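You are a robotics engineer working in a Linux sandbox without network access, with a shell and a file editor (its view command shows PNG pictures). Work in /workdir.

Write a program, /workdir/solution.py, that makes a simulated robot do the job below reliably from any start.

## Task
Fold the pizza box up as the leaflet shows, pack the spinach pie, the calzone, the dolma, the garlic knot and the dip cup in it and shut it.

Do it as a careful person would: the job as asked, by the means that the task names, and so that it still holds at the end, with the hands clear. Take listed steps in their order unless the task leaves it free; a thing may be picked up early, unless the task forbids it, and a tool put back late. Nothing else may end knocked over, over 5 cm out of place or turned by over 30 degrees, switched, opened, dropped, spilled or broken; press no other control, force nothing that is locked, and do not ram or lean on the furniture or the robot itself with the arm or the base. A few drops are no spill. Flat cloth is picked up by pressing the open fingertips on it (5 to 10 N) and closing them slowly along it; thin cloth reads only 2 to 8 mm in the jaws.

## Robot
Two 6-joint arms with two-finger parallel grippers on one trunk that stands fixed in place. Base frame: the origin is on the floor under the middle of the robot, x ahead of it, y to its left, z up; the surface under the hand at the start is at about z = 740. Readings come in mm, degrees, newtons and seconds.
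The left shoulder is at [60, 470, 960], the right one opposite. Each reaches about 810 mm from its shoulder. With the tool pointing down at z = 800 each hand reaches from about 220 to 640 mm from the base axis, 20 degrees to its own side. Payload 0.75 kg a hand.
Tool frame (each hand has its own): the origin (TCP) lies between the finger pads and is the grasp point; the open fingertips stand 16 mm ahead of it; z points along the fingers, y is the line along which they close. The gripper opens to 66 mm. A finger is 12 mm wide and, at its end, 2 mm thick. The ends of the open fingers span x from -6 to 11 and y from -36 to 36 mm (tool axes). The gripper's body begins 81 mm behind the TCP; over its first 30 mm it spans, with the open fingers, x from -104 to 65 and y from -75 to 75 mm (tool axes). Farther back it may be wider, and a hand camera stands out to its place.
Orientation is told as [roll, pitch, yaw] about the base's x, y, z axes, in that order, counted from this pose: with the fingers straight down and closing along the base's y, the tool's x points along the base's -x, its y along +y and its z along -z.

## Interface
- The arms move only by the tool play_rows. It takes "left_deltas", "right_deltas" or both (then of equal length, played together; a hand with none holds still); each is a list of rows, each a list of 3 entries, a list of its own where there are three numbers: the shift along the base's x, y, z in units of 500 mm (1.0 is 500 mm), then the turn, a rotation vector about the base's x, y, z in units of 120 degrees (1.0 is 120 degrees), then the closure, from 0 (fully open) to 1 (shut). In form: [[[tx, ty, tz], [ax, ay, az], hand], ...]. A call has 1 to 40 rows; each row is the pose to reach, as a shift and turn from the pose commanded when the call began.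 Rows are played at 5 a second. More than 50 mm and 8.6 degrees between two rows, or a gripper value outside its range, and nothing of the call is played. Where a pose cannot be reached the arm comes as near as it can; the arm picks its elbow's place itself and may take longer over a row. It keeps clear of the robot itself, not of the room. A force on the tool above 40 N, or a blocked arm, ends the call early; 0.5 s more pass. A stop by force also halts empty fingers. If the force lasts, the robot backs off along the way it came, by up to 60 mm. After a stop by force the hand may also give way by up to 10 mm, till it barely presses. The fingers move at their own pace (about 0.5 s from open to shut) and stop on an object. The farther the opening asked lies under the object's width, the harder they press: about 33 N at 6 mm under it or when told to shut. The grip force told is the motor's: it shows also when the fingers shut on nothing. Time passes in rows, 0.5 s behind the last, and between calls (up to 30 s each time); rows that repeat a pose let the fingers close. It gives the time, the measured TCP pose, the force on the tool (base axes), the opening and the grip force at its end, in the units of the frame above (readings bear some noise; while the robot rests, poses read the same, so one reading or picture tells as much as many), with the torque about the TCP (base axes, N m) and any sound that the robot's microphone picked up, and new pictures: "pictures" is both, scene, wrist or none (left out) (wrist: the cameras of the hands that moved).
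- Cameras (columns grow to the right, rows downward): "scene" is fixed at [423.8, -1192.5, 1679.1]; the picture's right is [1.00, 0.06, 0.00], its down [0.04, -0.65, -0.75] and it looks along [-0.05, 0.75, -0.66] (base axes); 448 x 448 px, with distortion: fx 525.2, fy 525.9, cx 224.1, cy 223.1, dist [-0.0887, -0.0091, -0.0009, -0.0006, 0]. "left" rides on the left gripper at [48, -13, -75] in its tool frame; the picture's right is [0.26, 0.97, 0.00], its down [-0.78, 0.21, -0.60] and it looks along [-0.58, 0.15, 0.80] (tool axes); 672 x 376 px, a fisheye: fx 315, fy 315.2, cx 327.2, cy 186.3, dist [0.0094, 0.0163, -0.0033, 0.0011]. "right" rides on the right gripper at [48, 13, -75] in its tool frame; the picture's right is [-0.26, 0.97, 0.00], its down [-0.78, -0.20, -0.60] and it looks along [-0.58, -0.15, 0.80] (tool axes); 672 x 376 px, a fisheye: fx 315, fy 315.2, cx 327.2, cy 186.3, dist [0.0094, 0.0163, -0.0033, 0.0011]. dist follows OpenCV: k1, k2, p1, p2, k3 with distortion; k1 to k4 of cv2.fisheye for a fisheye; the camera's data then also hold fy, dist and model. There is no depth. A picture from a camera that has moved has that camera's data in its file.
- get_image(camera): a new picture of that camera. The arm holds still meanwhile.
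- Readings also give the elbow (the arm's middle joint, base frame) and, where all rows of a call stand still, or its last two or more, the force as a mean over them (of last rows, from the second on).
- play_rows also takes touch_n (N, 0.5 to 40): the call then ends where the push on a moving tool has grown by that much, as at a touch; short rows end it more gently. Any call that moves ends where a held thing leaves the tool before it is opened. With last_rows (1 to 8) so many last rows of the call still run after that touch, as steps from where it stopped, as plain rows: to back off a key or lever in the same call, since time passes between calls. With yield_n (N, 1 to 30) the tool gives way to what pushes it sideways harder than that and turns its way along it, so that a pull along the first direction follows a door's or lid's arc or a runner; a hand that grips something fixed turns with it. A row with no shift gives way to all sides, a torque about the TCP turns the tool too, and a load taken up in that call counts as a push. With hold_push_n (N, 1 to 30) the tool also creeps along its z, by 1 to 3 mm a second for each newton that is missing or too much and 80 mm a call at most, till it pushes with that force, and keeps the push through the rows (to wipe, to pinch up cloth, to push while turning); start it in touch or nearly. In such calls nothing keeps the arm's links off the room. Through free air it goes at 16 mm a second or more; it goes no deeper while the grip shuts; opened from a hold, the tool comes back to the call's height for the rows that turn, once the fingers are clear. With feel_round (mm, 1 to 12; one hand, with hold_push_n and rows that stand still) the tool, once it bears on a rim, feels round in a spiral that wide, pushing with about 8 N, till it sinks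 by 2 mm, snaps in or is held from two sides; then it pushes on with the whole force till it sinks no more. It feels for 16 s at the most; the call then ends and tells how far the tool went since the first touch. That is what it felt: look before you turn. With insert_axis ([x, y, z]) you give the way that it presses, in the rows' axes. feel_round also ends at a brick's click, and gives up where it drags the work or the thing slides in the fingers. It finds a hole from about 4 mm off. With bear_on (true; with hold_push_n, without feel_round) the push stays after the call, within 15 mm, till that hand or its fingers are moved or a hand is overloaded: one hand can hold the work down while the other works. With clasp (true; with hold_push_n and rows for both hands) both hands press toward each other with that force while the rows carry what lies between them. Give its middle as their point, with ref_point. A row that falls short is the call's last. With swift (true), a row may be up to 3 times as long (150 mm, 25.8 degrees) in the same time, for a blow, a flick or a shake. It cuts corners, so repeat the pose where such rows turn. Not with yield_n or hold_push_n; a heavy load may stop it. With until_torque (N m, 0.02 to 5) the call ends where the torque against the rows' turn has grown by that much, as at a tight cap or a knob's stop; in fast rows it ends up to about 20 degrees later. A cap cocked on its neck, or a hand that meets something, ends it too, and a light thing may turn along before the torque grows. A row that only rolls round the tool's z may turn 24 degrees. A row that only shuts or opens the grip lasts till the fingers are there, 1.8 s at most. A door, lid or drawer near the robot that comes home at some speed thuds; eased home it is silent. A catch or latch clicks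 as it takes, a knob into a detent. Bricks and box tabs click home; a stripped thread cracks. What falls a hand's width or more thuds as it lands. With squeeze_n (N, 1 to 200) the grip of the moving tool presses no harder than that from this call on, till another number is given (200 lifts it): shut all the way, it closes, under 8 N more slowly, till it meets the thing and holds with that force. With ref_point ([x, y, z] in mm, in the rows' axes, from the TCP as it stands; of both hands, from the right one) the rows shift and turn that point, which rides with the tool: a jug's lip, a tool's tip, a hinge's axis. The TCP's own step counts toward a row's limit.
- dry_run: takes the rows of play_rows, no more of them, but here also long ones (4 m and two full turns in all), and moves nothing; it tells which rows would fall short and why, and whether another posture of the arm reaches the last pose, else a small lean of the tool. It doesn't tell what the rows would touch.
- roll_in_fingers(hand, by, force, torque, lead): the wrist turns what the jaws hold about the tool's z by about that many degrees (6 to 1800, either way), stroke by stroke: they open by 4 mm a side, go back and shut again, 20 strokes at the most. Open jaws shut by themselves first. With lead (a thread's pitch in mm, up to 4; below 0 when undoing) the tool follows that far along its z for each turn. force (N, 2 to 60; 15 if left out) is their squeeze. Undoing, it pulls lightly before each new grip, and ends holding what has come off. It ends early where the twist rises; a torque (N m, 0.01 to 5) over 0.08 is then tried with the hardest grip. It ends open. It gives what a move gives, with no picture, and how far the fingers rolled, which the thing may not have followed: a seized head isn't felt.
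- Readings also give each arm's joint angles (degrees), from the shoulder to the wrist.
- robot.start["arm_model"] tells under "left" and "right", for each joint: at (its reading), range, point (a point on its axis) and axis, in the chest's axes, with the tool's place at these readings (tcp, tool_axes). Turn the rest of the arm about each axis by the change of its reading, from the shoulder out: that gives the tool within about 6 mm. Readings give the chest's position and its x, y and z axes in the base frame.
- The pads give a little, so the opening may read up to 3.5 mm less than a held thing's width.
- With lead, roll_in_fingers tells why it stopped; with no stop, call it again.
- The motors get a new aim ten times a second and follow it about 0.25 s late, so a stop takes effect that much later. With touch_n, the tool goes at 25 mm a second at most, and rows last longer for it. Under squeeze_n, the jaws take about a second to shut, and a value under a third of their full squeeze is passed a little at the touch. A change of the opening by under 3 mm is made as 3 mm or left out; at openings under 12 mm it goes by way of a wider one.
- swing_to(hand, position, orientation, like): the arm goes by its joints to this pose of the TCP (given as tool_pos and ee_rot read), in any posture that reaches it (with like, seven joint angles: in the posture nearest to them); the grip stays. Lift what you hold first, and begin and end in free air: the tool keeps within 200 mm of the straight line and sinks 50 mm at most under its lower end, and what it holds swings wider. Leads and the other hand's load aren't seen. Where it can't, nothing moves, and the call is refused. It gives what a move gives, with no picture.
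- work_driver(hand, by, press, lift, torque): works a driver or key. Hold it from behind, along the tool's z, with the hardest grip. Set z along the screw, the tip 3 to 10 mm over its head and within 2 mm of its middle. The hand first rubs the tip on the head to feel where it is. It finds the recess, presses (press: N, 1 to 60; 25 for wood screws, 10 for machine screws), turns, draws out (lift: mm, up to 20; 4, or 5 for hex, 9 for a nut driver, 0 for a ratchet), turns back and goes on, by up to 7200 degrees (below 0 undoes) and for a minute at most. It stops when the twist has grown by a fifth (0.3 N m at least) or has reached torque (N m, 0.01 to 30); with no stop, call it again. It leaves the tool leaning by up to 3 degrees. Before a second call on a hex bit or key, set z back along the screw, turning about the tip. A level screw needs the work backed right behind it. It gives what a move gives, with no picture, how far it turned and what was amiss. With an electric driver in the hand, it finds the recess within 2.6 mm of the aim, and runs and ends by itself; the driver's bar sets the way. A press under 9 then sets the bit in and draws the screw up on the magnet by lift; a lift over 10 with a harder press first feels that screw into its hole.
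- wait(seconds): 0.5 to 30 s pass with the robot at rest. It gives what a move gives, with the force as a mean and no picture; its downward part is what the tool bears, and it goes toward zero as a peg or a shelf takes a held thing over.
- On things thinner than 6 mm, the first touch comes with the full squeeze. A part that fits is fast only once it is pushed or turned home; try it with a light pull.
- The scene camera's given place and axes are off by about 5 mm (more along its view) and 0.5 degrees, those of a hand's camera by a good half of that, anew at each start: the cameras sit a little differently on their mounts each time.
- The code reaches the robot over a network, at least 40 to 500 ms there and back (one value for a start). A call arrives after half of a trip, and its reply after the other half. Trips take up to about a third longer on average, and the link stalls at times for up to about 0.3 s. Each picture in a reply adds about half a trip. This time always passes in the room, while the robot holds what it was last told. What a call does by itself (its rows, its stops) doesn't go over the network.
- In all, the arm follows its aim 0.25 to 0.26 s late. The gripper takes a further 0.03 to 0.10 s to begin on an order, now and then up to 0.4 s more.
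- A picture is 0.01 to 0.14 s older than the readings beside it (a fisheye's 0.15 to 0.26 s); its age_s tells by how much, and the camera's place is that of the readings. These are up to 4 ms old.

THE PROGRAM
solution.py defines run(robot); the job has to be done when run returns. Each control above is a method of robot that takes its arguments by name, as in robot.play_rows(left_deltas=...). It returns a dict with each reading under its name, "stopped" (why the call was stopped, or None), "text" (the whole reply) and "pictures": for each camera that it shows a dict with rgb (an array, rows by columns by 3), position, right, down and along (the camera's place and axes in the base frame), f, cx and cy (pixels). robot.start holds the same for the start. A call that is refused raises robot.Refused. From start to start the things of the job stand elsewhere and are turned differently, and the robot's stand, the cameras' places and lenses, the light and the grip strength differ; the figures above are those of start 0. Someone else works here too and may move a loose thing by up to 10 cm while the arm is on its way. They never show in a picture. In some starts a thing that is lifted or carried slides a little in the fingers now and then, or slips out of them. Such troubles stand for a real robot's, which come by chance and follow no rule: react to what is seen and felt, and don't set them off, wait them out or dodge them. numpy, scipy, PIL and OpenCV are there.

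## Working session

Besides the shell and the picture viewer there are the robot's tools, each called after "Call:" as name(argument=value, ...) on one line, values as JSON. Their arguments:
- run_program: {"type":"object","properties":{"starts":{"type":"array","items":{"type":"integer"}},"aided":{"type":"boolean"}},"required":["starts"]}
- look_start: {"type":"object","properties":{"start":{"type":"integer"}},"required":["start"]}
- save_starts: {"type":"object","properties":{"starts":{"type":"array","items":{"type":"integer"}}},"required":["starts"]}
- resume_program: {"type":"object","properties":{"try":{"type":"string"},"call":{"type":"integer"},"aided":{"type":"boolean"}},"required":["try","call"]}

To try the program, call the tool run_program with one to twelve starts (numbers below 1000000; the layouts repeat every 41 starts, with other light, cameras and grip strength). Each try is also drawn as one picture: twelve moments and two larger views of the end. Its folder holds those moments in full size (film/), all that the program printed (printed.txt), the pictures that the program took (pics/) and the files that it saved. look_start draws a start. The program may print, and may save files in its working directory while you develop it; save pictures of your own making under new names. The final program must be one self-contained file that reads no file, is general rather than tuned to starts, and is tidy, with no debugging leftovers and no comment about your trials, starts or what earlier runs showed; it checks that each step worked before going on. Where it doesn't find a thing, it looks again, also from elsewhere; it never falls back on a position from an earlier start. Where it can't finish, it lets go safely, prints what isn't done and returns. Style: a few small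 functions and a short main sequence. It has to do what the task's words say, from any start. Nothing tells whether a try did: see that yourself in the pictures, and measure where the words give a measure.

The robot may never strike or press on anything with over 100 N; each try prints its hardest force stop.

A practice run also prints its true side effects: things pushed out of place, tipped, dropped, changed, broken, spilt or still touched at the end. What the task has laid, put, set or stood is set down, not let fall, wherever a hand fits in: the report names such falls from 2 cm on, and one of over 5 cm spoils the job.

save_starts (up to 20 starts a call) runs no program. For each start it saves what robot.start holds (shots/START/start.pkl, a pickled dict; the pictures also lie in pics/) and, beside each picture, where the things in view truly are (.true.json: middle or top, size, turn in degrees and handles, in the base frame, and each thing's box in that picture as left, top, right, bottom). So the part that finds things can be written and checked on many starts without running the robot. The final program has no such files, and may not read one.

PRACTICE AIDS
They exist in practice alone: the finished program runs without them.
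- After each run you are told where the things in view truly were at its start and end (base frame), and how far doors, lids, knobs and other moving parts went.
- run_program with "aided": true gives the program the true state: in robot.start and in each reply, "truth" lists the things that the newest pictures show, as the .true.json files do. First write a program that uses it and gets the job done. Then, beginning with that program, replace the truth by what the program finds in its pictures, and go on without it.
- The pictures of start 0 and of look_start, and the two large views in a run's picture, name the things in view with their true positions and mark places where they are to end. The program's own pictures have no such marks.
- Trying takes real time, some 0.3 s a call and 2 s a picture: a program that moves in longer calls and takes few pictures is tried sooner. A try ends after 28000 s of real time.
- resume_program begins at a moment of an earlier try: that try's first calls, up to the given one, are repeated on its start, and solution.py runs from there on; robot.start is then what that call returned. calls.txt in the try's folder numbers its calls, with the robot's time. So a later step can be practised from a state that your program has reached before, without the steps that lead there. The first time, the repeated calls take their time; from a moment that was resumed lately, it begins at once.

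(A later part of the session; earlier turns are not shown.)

View /workdir/dev/v.png

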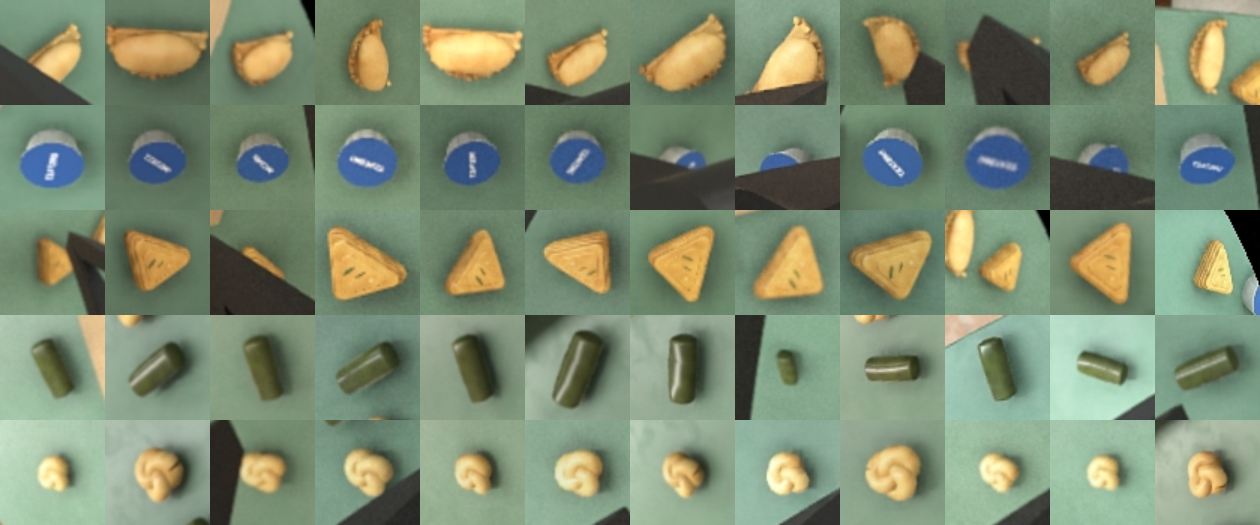

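```bash
cd /workdir; ls; ls dev; cat dev/geo.py; cat dev/bot.py
```

```text
dev
pics
runs
shots
solution.py
start0
a.sh
blank.pkl
bot.py
cal.pkl
fit0.py
fit1.py
geo.py
kin.py
lib0.py
m.py
m41.py
m56.py
maps.py
maps0.png
maps1.png
mk.sh
mock.py
mont.py
o.sh
scenes0.png
scenes1.png
scenes2.png
scenes3.png
st.py
st2.py
steps.py
steps56.py
t1.py
t10.py
t11.py
t12.py
t13.py
t14.py
t15.py
t16.py
t2.py
t20.py
t21.py
t22.py
t3.py
t4.py
t5.py
t6.py
t7.py
t8.py
t9.py
tr.py
v.png
v2.png
import numpy as np, cv2, json, pickle
from scipy.spatial.transform import Rotation as Rot
np.set_printoptions(suppress=True,precision=2,linewidth=200)
R0=np.diag([-1.,1,-1])
def rpy(r,p,y): return Rot.from_euler('xyz',[r,p,y],degrees=True).as_matrix()@R0
def torpy(R): return Rot.from_matrix(R@R0).as_euler('xyz',degrees=True)
def Rx(a): a=np.radians(a);c,s=np.cos(a),np.sin(a);return np.array([[1,0,0],[0,c,-s],[0,s,c]])
def Ry(a): a=np.radians(a);c,s=np.cos(a),np.sin(a);return np.array([[c,0,s],[0,1,0],[-s,0,c]])
def Rz(a): a=np.radians(a);c,s=np.cos(a),np.sin(a);return np.array([[c,-s,0],[s,c,0],[0,0,1]])
def unit(v): v=np.asarray(v,float);return v/np.linalg.norm(v,axis=-1,keepdims=True)
SH={'left':np.array([60,470,960.]),'right':np.array([60,-470,960.])}
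L1=np.hypot(59.5,300);A1=np.degrees(np.arctan2(59.5,300));L2=300.;L3=199.7
def ik(h,p,R):
    """joint angles q1,q2,q4,q5,q6,q7 and spare reach (mm)"""
    w=np.asarray(p)-L3*R[:,2]-SH[h]
    q1=np.degrees(np.arctan2(w[1],w[0])); r=np.hypot(w[0],w[1]); d=np.linalg.norm(w)
    spare=L1+L2-d; dd=min(d,L1+L2-1e-6)
    e=np.degrees(np.arccos(np.clip((dd*dd-L1*L1-L2*L2)/(2*L1*L2),-1,1)))
    a=np.degrees(np.arctan2(r,w[2])-np.arctan2(L2*np.sin(np.radians(e)),L1+L2*np.cos(np.radians(e))))
    q2=a-A1;q4=e+A1
    W=(Rz(q1)@Ry(q2+q4)).T@R
    q6=np.degrees(np.arccos(np.clip(W[2,2],-1,1)));q5=np.degrees(np.arctan2(W[1,2],W[0,2]));q7=np.degrees(np.arctan2(W[2,1],-W[2,0]))
    s=-1 if h=='left' else 1
    return np.array([s*q1,q2,q4,s*q5,q6,s*q7]),spare
def camR(c): return np.array([c['right'],c['down'],c['along']]).T
def project(c,P):
    X=(np.asarray(P,float)-np.asarray(c['position']))@camR(c)
    k=c['dist']
    if c['model']=='fisheye':
        r=np.hypot(X[...,0],X[...,1])+1e-9;t=np.arctan2(r,X[...,2]);t2=t*t
        s=t*(1+t2*(k[0]+t2*(k[1]+t2*(k[2]+t2*k[3]))))/r
        x,y=X[...,0]*s,X[...,1]*s
    else:
        a,b=X[...,0]/X[...,2],X[...,1]/X[...,2];r2=a*a+b*b
        s=1+r2*(k[0]+r2*(k[1]+r2*k[4]))
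        x=a*s+2*k[2]*a*b+k[3]*(r2+2*a*a);y=b*s+k[2]*(r2+2*b*b)+2*k[3]*a*b
    return np.stack([c['f']*x+c['cx'],c['fy']*y+c['cy']],-1)
def rays(c,uv):
    uv=np.asarray(uv,float);x=(uv[...,0]-c['cx'])/c['f'];y=(uv[...,1]-c['cy'])/c['fy'];k=c['dist']
    if c['model']=='fisheye':
        d=np.hypot(x,y)+1e-9;t=d.copy()
        for _ in range(10):
            t2=t*t;t=d/(1+t2*(k[0]+t2*(k[1]+t2*(k[2]+t2*k[3]))))
        v=np.stack([x/d*np.sin(t),y/d*np.sin(t),np.cos(t)],-1)
    else:
        a,b=x.copy(),y.copy()
        for _ in range(10):
            r2=a*a+b*b;s=1+r2*(k[0]+r2*(k[1]+r2*k[4]))
            a,b=(x-2*k[2]*a*b-k[3]*(r2+2*a*a))/s,(y-k[2]*(r2+2*b*b)-2*k[3]*a*b)/s
        v=unit(np.stack([a,b,np.ones_like(a)],-1))
    return v@camR(c).T
def onplane(c,uv,z):
    v=rays(c,uv);p=np.asarray(c['position']);return p+v*((z-p[2])/v[...,2])[...,None]
def loadpic(path):
    c=json.load(open(path+'.json'));c['rgb']=cv2.imread(path+'.png')[...,::-1].copy();return c
def fk(h,q):
    """q: 6 joint angles -> tcp, R, axes(6,3), points(6,3)"""
    s=-1 if h=='left' else 1
    R=Rz(s*q[0]);p=SH[h];ax=[s*R[:,2],R[:,1]];pt=[p,p]
    R=R@Ry(q[1]);p=p+R@[59.5,0,300];ax.append(R[:,1]);pt.append(p)
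    R=R@Ry(q[2]);p=p+R@[0,0,300];ax.append(s*R[:,2]);pt.append(p)
    R=R@Rz(s*q[3]);ax.append(R[:,1]);pt.append(p)
    R=R@Ry(q[4]);ax.append(s*R[:,2]);pt.append(p)
    R=R@Rz(s*q[5])
    return p+L3*R[:,2],R,np.array(ax),np.array(pt)
def jac(h,q):
    p,R,ax,pt=fk(h,q)
    return np.vstack([np.cross(ax,p-pt).T*np.pi/180,ax.T])
def toolcam(c,p,R):
    d=dict(c);d['position']=R.T@(np.array(c['position'])-p)
    for k in('right','down','along'): d[k]=R.T@np.array(c[k])
    return d
def corners(c):
    """c: camera in tool frame. Where the outer corner of each open fingertip shows on the plane z=16"""
    out=[]
    for s in(1,-1):
        xs=np.arange(-8,20,.1);ys=s*np.arange(22,48,.1)
        uv=project(c,np.stack(np.broadcast_arrays(xs[:,None],ys[None,:],16.),-1)).astype('f4')
        v=cv2.remap(c['rgb'].max(2).astype('f4'),uv[...,0],uv[...,1],cv2.INTER_LINEAR)
        dark=np.percentile(v,5);light=np.percentile(v,60)
        n,lab,stats,_=cv2.connectedComponentsWithStats((v<(dark+light)/2).astype('u1'))
        i,j=np.nonzero(lab==1+stats[1:,4].argmax())
        k=np.argsort(i-j)[-30:].astype(int)
        out.append([xs[i[k]].mean(),ys[j[k]].mean(),16])
    return np.array(out)
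LOG=[];OUT=[]
def say(*a): OUT.append(' '.join(str(x) for x in a))
def rv(R): return Rot.from_matrix(R).as_rotvec(degrees=True)
def ex(v): return Rot.from_rotvec(v,degrees=True).as_matrix()
def hand(yaw,lu=0,lv=0): return ex([-lv,lu,0])@Rz(yaw)@R0
TIP=np.array([2.5,0,16])
def at(p,R,side,w=66):
    "pose that puts the lowest inner corner of one finger (the one toward `side`, a direction) at p"
    k=np.sign(R[:,1]@side);x=np.clip(-R[2,0]*100,-6,6)
    return np.asarray(p,float)-R@[x,k*w/2,0]
U=np.array([1.,0,0]);V=np.array([0,1.,0]);Z=np.array([0,0,1.])
def cs(a): return np.cos(np.radians(a)),np.sin(np.radians(a))
def gtau(h,q):
    p,R,ax,pt=fk(h,q)
    ms=[(pt[1]+pt[2])/2,(pt[2]+pt[3])/2,pt[3]+100*R[:,2]];m=[.8,.7,.9]
    return np.array([sum(mm*np.cross((c_-pt[j])/1000,[0,0,-9.81])@ax[j] for k,(c_,mm) in enumerate(zip(ms,m)) if k>=[0,0,1,2,2,2][j]) for j in range(6)])
def lag(h,q,d):
    t=gtau(h,q)
    sag=np.array([0,.11*t[1]+.2,.23*t[2]-.2,.1*t[3],.22*t[4]-.08,0])
    band=np.array([.1,.07*t[1]+.25,.11*t[2]+.03,.15,.17,.15])
    return sag-band*d
GIVE=np.array([.8,.2,.28,.7,.35,1.])
class Arm:
    def __init__(s,h,r,off):
        s.h=h;s.off=np.array(off,float);s.f=np.zeros(3);s.pt=np.zeros(3);s.d=np.zeros(6);s.bias=np.zeros((2,6))
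        s.read(r);s.cmd=fk(h,s.q)[:2];s.qd=s.q.copy();s.want=s.tip();s.g=float(np.clip(1-r[h+'_width']/66,0,1))
    def read(s,r):
        s.q=ik(s.h,r[s.h+'_tool_pos'],rpy(*r[s.h+'_ee_rot']))[0];s.width=r[s.h+'_width'];s.F=np.array(r[s.h+'_wrist_force'])
    def tip(s):
        p,R=fk(s.h,s.q+s.off[:6]+s.off[9:15]*gtau(s.h,s.q))[:2];return p+R@TIP+s.off[6:9],R
    def aim(s,p,R,f):
        q,sp=ik(s.h,p-R@TIP-s.off[6:9],R);q=q-s.off[:6];q=q-s.off[9:15]*gtau(s.h,q)
        if sp<8 or q[1]>69.5 or q[4]>125 or q[4]<10 or abs(q[5])>172: say('BAD POSE',s.h,p,q,sp);raise SystemExit
        s.d=np.clip(s.d+(q-s.qd)/.08,-1,1);s.qd=q
        k=(s.d+1)/2
        _,_,ax,pt=fk(s.h,q);tau=np.cross(ax,p+R@s.pt-pt)@f/1000
        return fk(s.h,q+GIVE*tau-lag(s.h,q,s.d)-k*s.bias[1]-(1-k)*s.bias[0])[:2]
class Bot:
    def __init__(s,robot,offs,B):
        s.r=robot;s.last=robot.start;s.a={h:Arm(h,robot.start,offs[h]) for h in offs};s.B=B
    def W(s,p,R): return s.B[0]+s.B[1]@np.asarray(p,float),s.B[1]@R
    def inB(s,p,R): return s.B[1].T@(p-s.B[0]),s.B[1].T@R
    def note(s,r):
        s.last=r
        for l in r['text'].split('\n'):
            if 'sound' in l or 'click' in l or 'hear' in l: say('#',l[:150])
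        for a in s.a.values(): a.read(r)
        LOG.append(dict(r,cmd={h:a.cmd for h,a in s.a.items()}))
    def swing(s,h,p,R):
        a=s.a[h];s.note(s.r.swing_to(hand=h,position=list(map(float,p)),orientation=torpy(R).tolist()));a.cmd=(np.array(p,float),R);a.qd=a.q.copy();a.want=a.tip();a.d[:]=0
    def path(s,ways,step=25,turn=6,hold=0,**kw):
        """ways: {hand:[(tip,R,g)...]} in box frame, equal counts"""
        P={h:[] for h in ways}
        for i in range(len(next(iter(ways.values())))):
            seg={};n=1
            for h,w in ways.items():
                a=s.a[h];w=w[i];p,R=s.W(w[0],w[1] if w[1] is not None else s.inB(*a.want)[1])
                if len(w)>2 and w[2] is not None:a.g=w[2]
                f=s.B[1]@w[3] if len(w)>3 and w[3] is not None else a.f
                v=rv(R@a.want[1].T);seg[h]=(*a.want,p,v,a.f,f);a.want=(p,R);n=max(n,np.ceil(np.linalg.norm(f-a.f)/3));a.f=f
                n=int(max(n,np.ceil(np.linalg.norm(p-seg[h][0])/step),np.ceil(np.linalg.norm(v)/turn)))
            for h,(p0,Ra,p,v,f0,f) in seg.items():
                P[h]+=[(*s.a[h].aim(p0+(p-p0)*k/n,ex(v*k/n)@Ra,f0+(f-f0)*k/n),s.a[h].g) for k in range(1,n+1)]
        P={h:q+[q[-1]]*hold for h,q in P.items()}
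        while P[h]:
            Q={h:[(*s.a[h].cmd,0)] for h in P}
            for i in range(len(P[h])):
                D={h:(*Q[h][-1][:2],P[h][i][0]-Q[h][-1][0],rv(P[h][i][1]@Q[h][-1][1].T)) for h in P}
                n=1+int(max(max(np.linalg.norm(d[2])/48,np.linalg.norm(d[3])/8.4) for d in D.values()))
                for h,(p,R,dp,dr) in D.items(): Q[h]+=[(p+dp*k/n,ex(dr*k/n)@R,P[h][i][2]) for k in range(1,n+1)]
            k=dict(kw);done=40
            if len(Q[h])>41:k.pop('pictures',None)
            for h in P:
                p0,Ra=s.a[h].cmd;part=Q[h][1:41]
                k[h+'_deltas']=[[((p-p0)/500).tolist(),(rv(R@Ra.T)/120).tolist(),g] for p,R,g in part]
                s.a[h].cmd=part[-1][:2]
            s.note(s.r.play_rows(**k))
            for l in s.last['text'].split('\n'):
                if 'out of reach' in l: say('SHORT',l[:6],l[l.find('row'):][:150]);raise SystemExit
            why=s.last['stopped']
            if why:
                for h in P: a=s.a[h];a.cmd=fk(h,a.q)[:2]
                if 'left the tool' in why: done=min(int(why.split('row ')[1].split()[0]),len(Q[h])-2) or 1
                else:
                    for h in P: a=s.a[h];a.want=a.tip();a.qd=a.q.copy()
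                    break
            P={h:q[1+done:] for h,q in Q.items()}
        for h in P:
            a=s.a[h];p,R=s.inB(*a.tip());w,Q=s.inB(*a.want)
            say(len(LOG),h[0],w.round(0),'e',(p-w).round(1),'F',(s.B[1].T@a.F).round(0),'w',a.width,(s.last['stopped'] or '')[:150])
        if kw.get('pictures','none')!='none' and 'truth' in s.last: s.angles()
    def angles(s):
        if 'truth' not in s.last: return
        T={t['name']:t for t in s.last['truth']};b=T.get('pizza box')
        say('     ',b and (*map(int,b['centre']),int(b['yaw']),b['tilt']),*sorted((''.join(w[0] for w in n.split()[2:]) if len(n.split())>3 else n.split()[2])+'=%d'%round(t['now']) for n,t in T.items() if abs(t.get('now',0))>.5))
    def sync(s,guess=None):
        if type(s.r).__name__=="Mock": s.B=guess or s.B;return
        if not s.last['pictures']: s.look('scene')
        T={t['name']:t for t in s.last['truth']};A=[0j];B=[complex(*T['pizza box']['centre'][:2])]
        for k,v in{'front wall':96.6j,'back wall':-96.7j,'left side':91.5,'right side':-91.5}.items():
            if 'pizza box '+k in T: A.append(v);B.append(complex(*T['pizza box '+k]['pivot'][:2]))
        A=np.array(A);B=np.array(B);z=((B-B.mean())*np.conj(A-A.mean())).sum();z/=abs(z);c=B.mean()-z*A.mean()
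        s.B=(np.array([c.real,c.imag,740]),Rz(np.degrees(np.angle(z))));say('  sync',s.B[0].round(1),np.degrees(np.angle(z)).round(1))
    def go(s,h,p,R=None,g=None,f=None,**kw): s.path({h:[(p,R,g,f)]},**kw)
    def via(s,h,*pts,**kw): s.path({h:[p if isinstance(p,tuple) else (p,None) for p in pts]},**kw)
    def settle(s,h,tol=1.2,n=3):
        a=s.a[h]
        for _ in range(n):
            if np.linalg.norm(a.tip()[0]-a.want[0])<tol: break
            e=a.q-a.qd
            for j in range(6):
                if abs(a.d[j])>.5:a.bias[int(a.d[j]>0),j]+=.8*e[j]
            a.qd=a.q.copy();s.go(h,*s.inB(*a.want))
    def look(s,*cams):
        for c in cams:
            s.last=s.r.get_image(camera=c);LOG.append(s.last)
            if 'truth' in s.last:s.angles()
    def wait(s,t): s.note(s.r.wait(seconds=t))
    def save(s): open('out.txt','w').write('\n'.join(OUT).replace('. ',' ').replace('  ',' ').replace('  ',' '))
OFF0={'left':[-1.02,-0.15,-0.35,2.6,-0.11,0.92,1.88,-0.94,0.87,0.0,-0.04,0.4,-0.08,-0.31,0.0],'right':[1.32,-1.59,0.84,-3.95,-3.91,-0.53,-11.96,6.64,-4.04,0.0,0.13,-0.05,0.22,-0.02,0.0]}
B0=(np.array([398,-18.1,740.]),Rz(-7.45))
class Tape:
    "records replies; with RESUME=(try,call) answers the first calls from that try's record"
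    def __init__(s,robot):
        s.r=robot;s.old=[]
        if RESUME: s.old=pickle.load(open('/workdir/runs/%s/tape.pkl'%RESUME[0],'rb'))[:RESUME[1]+1]
        s.start=s.old[0][1] if s.old else robot.start;s.t=[('start',s.start)]
    def __getattr__(s,n):
        if n=='Refused': return s.r.Refused
        def f(**k):
            if len(s.t)<len(s.old):
                m,r=s.old[len(s.t)];assert m==n,(len(s.t),m,n)
            else: r=getattr(s.r,n)(**k)
            s.t.append((n,r));return r
        return f
RESUME=None
def run(robot):
    t=robot if type(robot).__name__=="Mock" else Tape(robot)
    b=Bot(t,OFF0,B0)
    try: main(b)
    except SystemExit: pass
    finally:
        b.save()
        if t is not robot: pickle.dump(t.t,open('tape.pkl','wb'))
```

```bash
cd /workdir; cat dev/steps56.py; cat dev/m56.py; cat dev/mk.sh
```

```text
F_,K_='left','right'
def bestyaw(b,h,p,mk,yaw):
    "of the two grips half a turn apart, the one farther from the wrist's stop"
    return min((yaw,yaw+180),key=lambda y:abs(ik(h,*b.W(p,mk(y)))[0][5]))
def comfy(b,h,p,R,spare=14):
    "R, leaned toward the shoulder as far as the reach asks"
    w,Q=b.W(p,R);ax=unit(np.cross(Z,SH[h]-w))
    for a in range(0,60):
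        if ik(h,w-ex(ax*a)@Q@TIP,ex(ax*a)@Q)[1]>spare: break
    return b.B[1].T@ex(ax*a)@Q
def goto(b,h,p,R,g=None,z=85):
    "over the top to p, by joint angles"
    a=b.a[h];p0,Ra=b.inB(*a.want);p=np.array(p,float)
    P=[(p0+[0,0,k],Ra,None,np.zeros(3)) for k in(0,2,6,12)] if a.f.any() else []
    if p0[2]<z-5: p0=np.array([*p0[:2],z]);Ra=comfy(b,h,p0,Ra);P.append((p0,Ra,None,np.zeros(3)))
    p1=np.array([*p[:2],max(z,p[2])])
    W0=b.W(p0,Ra);W1=b.W(p1,comfy(b,h,p1,R))
    q0=ik(h,W0[0]-W0[1]@TIP,W0[1])[0];q1=ik(h,W1[0]-W1[1]@TIP,W1[1])[0]
    n=int(max(np.abs(q1-q0).max()/6,np.linalg.norm(p1-p0)/35))+1
    for k in range(1,n+1):
        x,Q=fk(h,q0+(q1-q0)*k/n)[:2];x,Q=b.inB(x+Q@TIP,Q)
        if len(LOG)>=167: x[2]=p0[2]+(p1[2]-p0[2])*k/n
        P.append((x,Q,g,np.zeros(3)))
    P.append((p,R,g,np.zeros(3)))
    b.path({h:P},step=35,turn=7.5)
def hold(b,h,p,R,f=22,g=0):
    goto(b,h,[p[0],p[1],20],R,g)
    b.via(h,([*p,9],R),([*p,4],R,g,[0,0,-f]),step=5,hold=2)
def away(b,h):
    s=1 if h=='left' else -1
    goto(b,h,*b.inB(np.array([370,s*330,900.]),rpy(0,0,0)))
def drag(b,c,yaw,pts,f=8):
    "pts: {hand:(u,v,R)}"
    for h,(u,v,R) in pts.items(): hold(b,h,(u,v),R,f)
    c=np.array([*c,740.]);t=b.B[1].T@(c-b.B[0]);a=rv(b.B[1].T@Rz(yaw))[2]
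    ways={h:[] for h in pts}
    for k in np.linspace(0,1,9)[1:]:
        for h,(u,v,R) in pts.items():
            d=t+np.radians(a)*np.cross(Z,Rz(a*k)@[u,v,0])
            ways[h].append((t*k+Rz(a*k)@[u,v,4],Rz(a*k)@R,0,unit(d)*.35*f-f*Z))
    b.path(ways,step=12,hold=2)
    b.path({h:[(w[-1][0],w[-1][1],0,-2*Z),(w[-1][0]+25*Z,w[-1][1],0,0*Z)] for h,w in ways.items()},pictures="scene");b.sync((c,Rz(yaw)))
def crease(b,h,o,O,d,L,yaw,to,T=0,M=.25,P=14,lv=0,shift=0,jam=0):
    "O: point on the hinge, d: outward, o: the hand that holds"
    O=np.array([*O,0.]);ax=np.cross(Z,d);H=b.inB(*b.a[o].want);hf=b.B[1].T@b.a[o].f*Z
    def Rl(l,s=0): return ex(d*s)@ex(ax*l)@Rz(yaw)@R0
    def way(r,z,R,w,f): return (at(O+d*r+Z*z,R,d,w),R,1-w/66,f)
    def frc(a,P,T): c,s=cs(a);return -P*(c*d+s*Z)+T*(c*Z-s*d)
    def seat(R,w,r):
        nonlocal O
        b.path({h:[way(L+6,8,R,w,O3)]},step=8)
        b.path({h:[way(L+6,0,R,w,-4*Z)]},step=3,hold=1)
        b.path({h:[way(r,0,R,w,-P*d-2*Z)],o:[(*H,0,hf+.55*P*d)]},hold=2)
        e=b.inB(*b.a[h].tip())[0]-b.inB(*b.a[h].want)[0]
        if type(b.r).__name__!='Mock': O=O+d*(e@d)+Z*e[2]
    Ft=M/L*1000;O3=np.zeros(3)
    R=Rl(8);w=58
    goto(b,h,way(L+6,20,R,w,O3)[0],R,1-w/66)
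    seat(R,w,L)
    b.path({h:[way(L,0,R,w,-P*d)]*2+[way(L*cs(a)[0],L*cs(a)[1],R,w,frc(a,P,min(a/16,1)*Ft)) for a in(6,14,23,32,38)]},step=12,hold=1,pictures='scene')
    b.path({h:[way(L+8,L*.5,R,w,O3)],o:[(*H,0,hf)]},step=8,pictures='scene')
    R=Rl(11,lv);w=60;O=O+shift*ax
    b.path({h:[way(L+8,20,R,w,O3)]},step=8)
    seat(R,w,L-1)
    Pth=[];r=L-16
    for a in [10,15,*range(20,to,10),to]:
        c,s=cs(a);f=frc(a,P*np.clip((75-a)/50,0,1),Ft*(.9+a/300)+np.clip((a-130)*.5,0,jam))
        Pth.append(way(L*c+1.5*s-1,np.clip(L*s-7-a/15,0,r),R,60,f) if a<90 else way(r*c+1.5*s,r*s+1.5-1.5*c,R,20 if a>90 else 40,f))
    b.path({h:Pth,o:[(*H,0,hf+.55*(-w[3]@d)*d) for w in Pth]},step=6,hold=1,pictures='scene')
    if T: b.wait(T);b.look('scene')
    Pth=[(p,R,g,f*.3) for p,R,g,f in Pth[::-1][:max(1,(to-95)//10)]]+[way(0,L+25,R,20,O3)]
    b.path({h:Pth,o:[(*H,0,hf)]*len(Pth)},step=8,pictures='scene')
def ear(b,h,su,sv,yaw,to=146,r=39,lean=(0,0),a0=0,T=4,z=33):
    O=np.array([su*93,sv*93.3,z]);k=su*sv
    def way(a,g,z=0):
        p=O+Rz(k*a)@[0,sv*r,z];R=hand(yaw+k*a,*lean)
        return (p,comfy(b,h,p,R) if a0 else R,g,0*Z)
    goto(b,h,way(a0-18,0,35)[0],way(a0-18,0)[1],.2)
    b.path({h:[way(a0-18,.2),way(a0-15,.5),way(a0-10,.75)]},step=10,hold=1)
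    b.path({h:[way(a0-5,1)]},hold=4,squeeze_n=15)
    b.path({h:[way(a,1) for a in[*range(a0+10,to,15),to]]},hold=2,pictures='scene')
    b.wait(T)
    b.path({h:[way(a,1) for a in(120,100,86 if T<5 else 94)]+[way(86 if T<5 else 94,.75)]*3+[way(86 if T<5 else 94,.75,45)]},squeeze_n=200,pictures='scene')
def curl(a,b,r,c=None):
    "point r along the inner wall's outer face, with the front wall at a and the two upper creases at b"
    d=lambda x:np.array([0,*cs(x)])
    e=a+b+(b if c is None else c)
    return np.array([0,96.6,1.5])+48.9*d(a)+6.8*d(a+b)+r*d(e)+1.5*d(e-90),d(e),d(e+90)
def front(b,h,o,yaw=0):
    H=b.inB(*b.a[o].want);hf=b.B[1].T@b.a[o].f*Z;O3=0*Z
    R=hand(yaw,0,8);w=58
    way=lambda p,R,w,f,s=V:(at(p,R,s,w),R,1-w/66,f)
    goto(b,h,at([0,203,20],R,V,w),R,1-w/66)
    b.path({h:[way([0,203,8],R,w,O3)]},step=6,hold=1)
    b.path({h:[way([0,203,-1.5],R,w,O3)]},step=3,hold=2)
    b.path({h:[way([0,197.5,-1.5],R,w,-14*V)]},hold=3)
    def lift(e):
        c=min(e*.42,14);a=c*.4;p,d,n=curl(a,e-c-a,45.7,c);return way(p-Z,R,w,-14*d+min(e/32,1)*5*n)
    for A in((4,9,16,24,32,40,48,56),): b.path({h:[lift(e) for e in A]},step=4,hold=1,pictures='scene')
    b.path({h:[way([0,208,50],R,w,O3)]},step=6,pictures='scene')
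    R=hand(yaw,0,32)
    b.via(h,([0,212,25],R,1),([0,210,.5],R,1),([0,196,.5],R,1),step=8)
    def push(a,t,c,r,l,w,f,dz=0):
        p,d,n=curl(a,t,r,c);R=hand(yaw,0,l);p=p+[0,2 if a+t+c<150 else 0,-dz]
        if w is None: w=min((99-p[1])/cs(l)[0],64)
        return way(p,R,w,f*n,-V)
    b.path({h:[push(*x,46,32,0,2.5,12) for x in((2,17,3),(12,24,6),(25,28,10),(42,30,12))]},step=6,pictures='scene')
    b.path({h:[push(*x,34,30,w,3) for *x,w in((55,32,12,20),(70,36,12,40),(83,42,12,60))]},step=6,hold=1,pictures='scene')
    b.path({h:[push(87,*x,34,l,w,3.5) for *x,l,w in((55,13,28,55),(66,14,26,None))]},step=4,hold=1,pictures='scene')
    b.path({h:[push(88,*x,l,None,4.5) for *x,l in((78,14,36,24),(90,16,38,20),(94,30,41,12),(94,45,42,6),(95,62,43,4))]},step=4,hold=1,pictures='scene')
    b.path({h:[way([0,72,4],hand(yaw,0,4),27,-7*Z,-V)]},step=3,hold=2)
    R=hand(yaw,0,-4)
    b.path({h:[way([0,72,4],R,28,O3,-V)]},step=3,hold=1)
    b.path({h:[way([0,v,4],R,101-v,2*V,-V) for v in(78,84)]+[([0,95,4],R,1,-4*Z)]},step=2,hold=3,pictures='scene')
    for l in(-10,8,-10,8,-10):
        b.go(h,[0,94,5],hand(yaw,0,l),1,-10*Z,turn=3,hold=2);b.angles()
        if l<0 and 'heard' in b.last: break
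    b.via(h,([0,93.2,10],hand(yaw),.6,O3),([0,93.2,75],hand(yaw),.6));b.angles()
    b.via(h,([0,91,62],hand(yaw+60),1),([0,91,53],hand(yaw+60),1),([0,91,52],hand(yaw+60),1,-22*Z),hold=3);b.angles()
    b.via(h,([0,92,52],None,1,O3),([0,92,80],None,1,O3));b.angles()
def lidpt(a,l,r,off=0):
    d=lambda x:np.array([0,-cs(x)[0],cs(x)[1]])
    return np.array([0,-96.7,1.5])+49*d(a)+r*d(a+l)+off*d(a+l+90)
def shut(b,h,o,th=63):
    def way(a,l,r=150,lean=-45,f=0):
        R=hand(90,0,lean);up=-R[:,0]
        p=lidpt(a,l,183,-1.5)+(183-r)*R[:,2] if a+l<45 else lidpt(a,l,r,-1.5)
        return (p-6*up*np.clip((135-a-l)/30,-1,1),R,.2,f*(lidpt(a,l,0,1)-lidpt(a,l,0)))
    def flap(a,l,t,s,off=0): return lidpt(a,l,183)+lidpt(a,l+t,s,off)-lidpt(a,0,0)
    R=hand(90,0,-45);up=-R[:,0]
    Q=hand(0,-50,0)
    goto(b,o,[-45,93.2,75],Q,.55)
    b.via(o,([-45,93.2,36],Q),step=10,hold=1)
    b.via(o,([-45,93.2,36],Q,1),hold=4)
    b.via(o,([-45,93.2,36],Q,1,-8*Z),hold=1)
    H=b.inB(*b.a[o].want);hf=-8*Z
    def lift(t,g):
        c,s=cs(t);return (flap(t*.4,t*.6,th,10),hand(0,0,th-90+t),g,min(t/14,1)*(3*np.array([0,c,-s])+1.6*np.array([0,s,c])))
    p,Q=lift(0,0)[:2]
    goto(b,h,p-45*Q[:,2],Q,.45)
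    b.path({h:[lift(0,.45)]},step=10);b.path({h:[lift(0,1)]},hold=4,squeeze_n=15);b.angles()
    b.path({h:[lift(t,1) for t in(10,20,30,40,52)]},hold=1,pictures='scene');b.wait(4)
    p,Q=lift(15,1)[:2]
    b.path({h:[lift(40,1),lift(28,1),(p,Q,1,0*Z)]+[(p,Q,.5)]*3+[(p-50*Q[:,2],Q,.5)]},squeeze_n=200,pictures='scene')
    goto(b,h,[0,-375,60],R,.2,z=150)
    b.via(h,([0,-365,12],R),([0,-305,10],R),way(3,20),step=12);b.angles()
    for A in([(a,20,145) for a in(10,20,30)],[(45,20,130,-55),(60,20,100,-68),(75,25,85,-70),(90,30,80,-70)],[(90,45,75,-55,4),(90,55,65,-42,5),(90,64,60,-35,6)]):
        b.path({h:[way(*x) for x in A],o:[(*H,None,hf-2*V)]*len(A)},step=12,pictures='both');b.sync()
    p,Q=b.inB(*b.a[o].want)
    b.via(o,(p,Q,None,0*Z),*[(p,Q,.7)]*3,(p-40*Q[:,2],Q),(p-40*Q[:,2]+60*V,Q),([-40,220,110],hand(0,-10,0)),([0,190,110],hand(0,10,25)),([0,150,110],hand(0,0,45),1),pictures='both');b.sync()
    R=hand(0,0,38)
    b.path({o:[([0,125,57],R,1)],h:[way(90,66,65,-35,4)]},step=8,pictures='both')
    for v,f in((95,1.5),(81,4)): b.path({o:[([0,v,56],R,1,-f*V)],h:[way(90,66,65,-35,4+f*.5)]},step=4,hold=1,pictures='both')
    for l,f in((74,6),(80,8),(84,10)): b.path({o:[([0,81,56],R,1,-4*V)],h:[way(90,l,65,-35,f)]},step=3,hold=1,pictures='both')
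    b.path({o:[([0,92,58],R,1,0*Z),([0,110,62],R,1,0*Z)],h:[way(90,l,65,-35,12) for l in(86,88)]},step=4,hold=1,pictures='both')
    R=hand(0,0,25)
    b.via(o,([0,110,90],R),([0,70,90],R));b.angles()
    b.path({o:[([0,72,70],R,1),([0,74,52],R,1,-12*Z)],h:[way(90,90,65,-35,4)]*2},step=5,hold=2,pictures='both')
    p,Q=b.inB(*b.a[h].want)
    b.via(h,(p,Q,None,0*Z),(p+40*Z,Q),(p+[0,-150,100],Q));b.angles()
    b.wait(15)
    b.via(o,([0,74,54],R,1,0*Z),([0,74,70],R));b.angles()
    b.via(o,([0,200,200],R,0))
    for _ in range(3): b.wait(20);b.look('scene')
def refold(b,h,o,O,d,L,yaw,to,T,M=.23,lv=0,jam=0):
    O=np.array([*O,0.]);ax=np.cross(Z,d);H=b.inB(*b.a[o].want);hf=b.B[1].T@b.a[o].f*Z
    R=ex(d*lv)@ex(ax*11)@Rz(yaw)@R0;Ft=M/L*1000;r=L-14
    def way(a,w=0,k=1):
        c,s=cs(a);return (at(O+d*(r*c+1.5*s)+Z*(r*s+1.5-1.5*c),R,d,w),R,1-w/66,k*(Ft*(.9+a/300)+np.clip((a-130)*.5,0,jam))*(c*Z-s*d))
    goto(b,h,at(O+d*22+Z*(r-3),R,d,0),R,1)
    Pth=[way(a,0,min(1,(a-70)/40)) for a in[*range(80,to,10),to]]
    b.path({h:Pth,o:[(*H,None,hf+.55*(-w[3]@d)*d) for w in Pth]},step=6,hold=1,pictures='scene')
    b.wait(T)
    Pth=[(p,R,g,f*.3) for p,R,g,f in Pth[::-1][:max(1,(to-95)//10)]]+[(at(O+Z*(L+25),R,d,0),R,1,0*Z)]
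    b.path({h:Pth,o:[(*H,None,hf)]*len(Pth)},step=8,pictures='scene')
def main(b):
    b.swing('left',[380,250,900],rpy(0,0,-20));b.swing('right',[350,-250,900],rpy(0,0,60))
    two={F_:(0,70,hand(-90,0,10)),K_:(0,-210,hand(90,0,-10))}
    drag(b,(338,60),0,two)
    goto(b,F_,[120,120,110],hand(-90))
    hold(b,K_,(-45,0),hand(90,0,-30))
    crease(b,F_,K_,(91.5,35),U,49.2,-90,151,T=15,jam=8,lv=-12,shift=30)
    away(b,F_);away(b,K_)
    drag(b,(408,0),0,two)
    goto(b,F_,[-120,120,110],hand(-90))
    hold(b,K_,(25,0),hand(90,0,-30))
    crease(b,F_,K_,(-91.5,35),-U,49.2,-90,151,T=15,jam=8,lv=12,shift=-30)
    away(b,F_);away(b,K_)
    hold(b,F_,(0,65),hand(90,0,22),15);b.sync()
    ear(b,K_,-1,-1,-90);ear(b,K_,1,-1,90)
    away(b,K_);away(b,F_)
    hold(b,K_,(0,-55),hand(-90,0,-22),15);b.sync()
    ear(b,F_,-1,1,90);ear(b,F_,1,1,-90)
    front(b,F_,K_,0)
    away(b,F_);away(b,K_);b.look('scene')
    drag(b,(378,150),0,{F_:(0,20,hand(-90,0,10)),K_:(0,-230,hand(90,0,-10))})
    for s in(1,-1):
        away(b,K_)
        if s<0: drag(b,(385,175),0,{F_:(0,20,hand(-90,0,10)),K_:(0,-240,hand(90,0,-20))});away(b,K_)
        hold(b,F_,(-s*40,-230),hand(-90,0,28))
        crease(b,K_,F_,(s*87,-255),s*U,39.5,-90,150,T=15,M=.23,P=16,lv=s*12,shift=-s*10);b.sync()
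    away(b,K_)
    hold(b,F_,(0,-190),hand(-90,0,24),g=.4)
    crease(b,K_,F_,(0,-328.5),-V,40,0,106,T=12,M=.22,P=16);b.sync()
    away(b,K_);away(b,F_)
    drag(b,(400,20),0,{F_:(0,20,hand(-90,0,10)),K_:(0,-220,hand(90,0,-10))})
    away(b,K_);hold(b,F_,(0,40),hand(90,0,33),15,1)
    ear(b,K_,-1,-1,-90,156,a0=75,T=12,z=36);ear(b,K_,1,-1,90,156,a0=80,T=12,z=36);b.sync()
    away(b,K_)
    hold(b,F_,(0,-120),hand(-90,0,24),16,1)
    for s in(1,-1): refold(b,K_,F_,(s*87,-255),s*U,39.5,-90,158,15,lv=s*12)
    away(b,K_);b.sync()
    shut(b,K_,F_)
RESUME=('055_start0',225)
#!/bin/sh
cd /workdir; cat dev/geo.py dev/bot.py dev/steps.py - > solution.py
```

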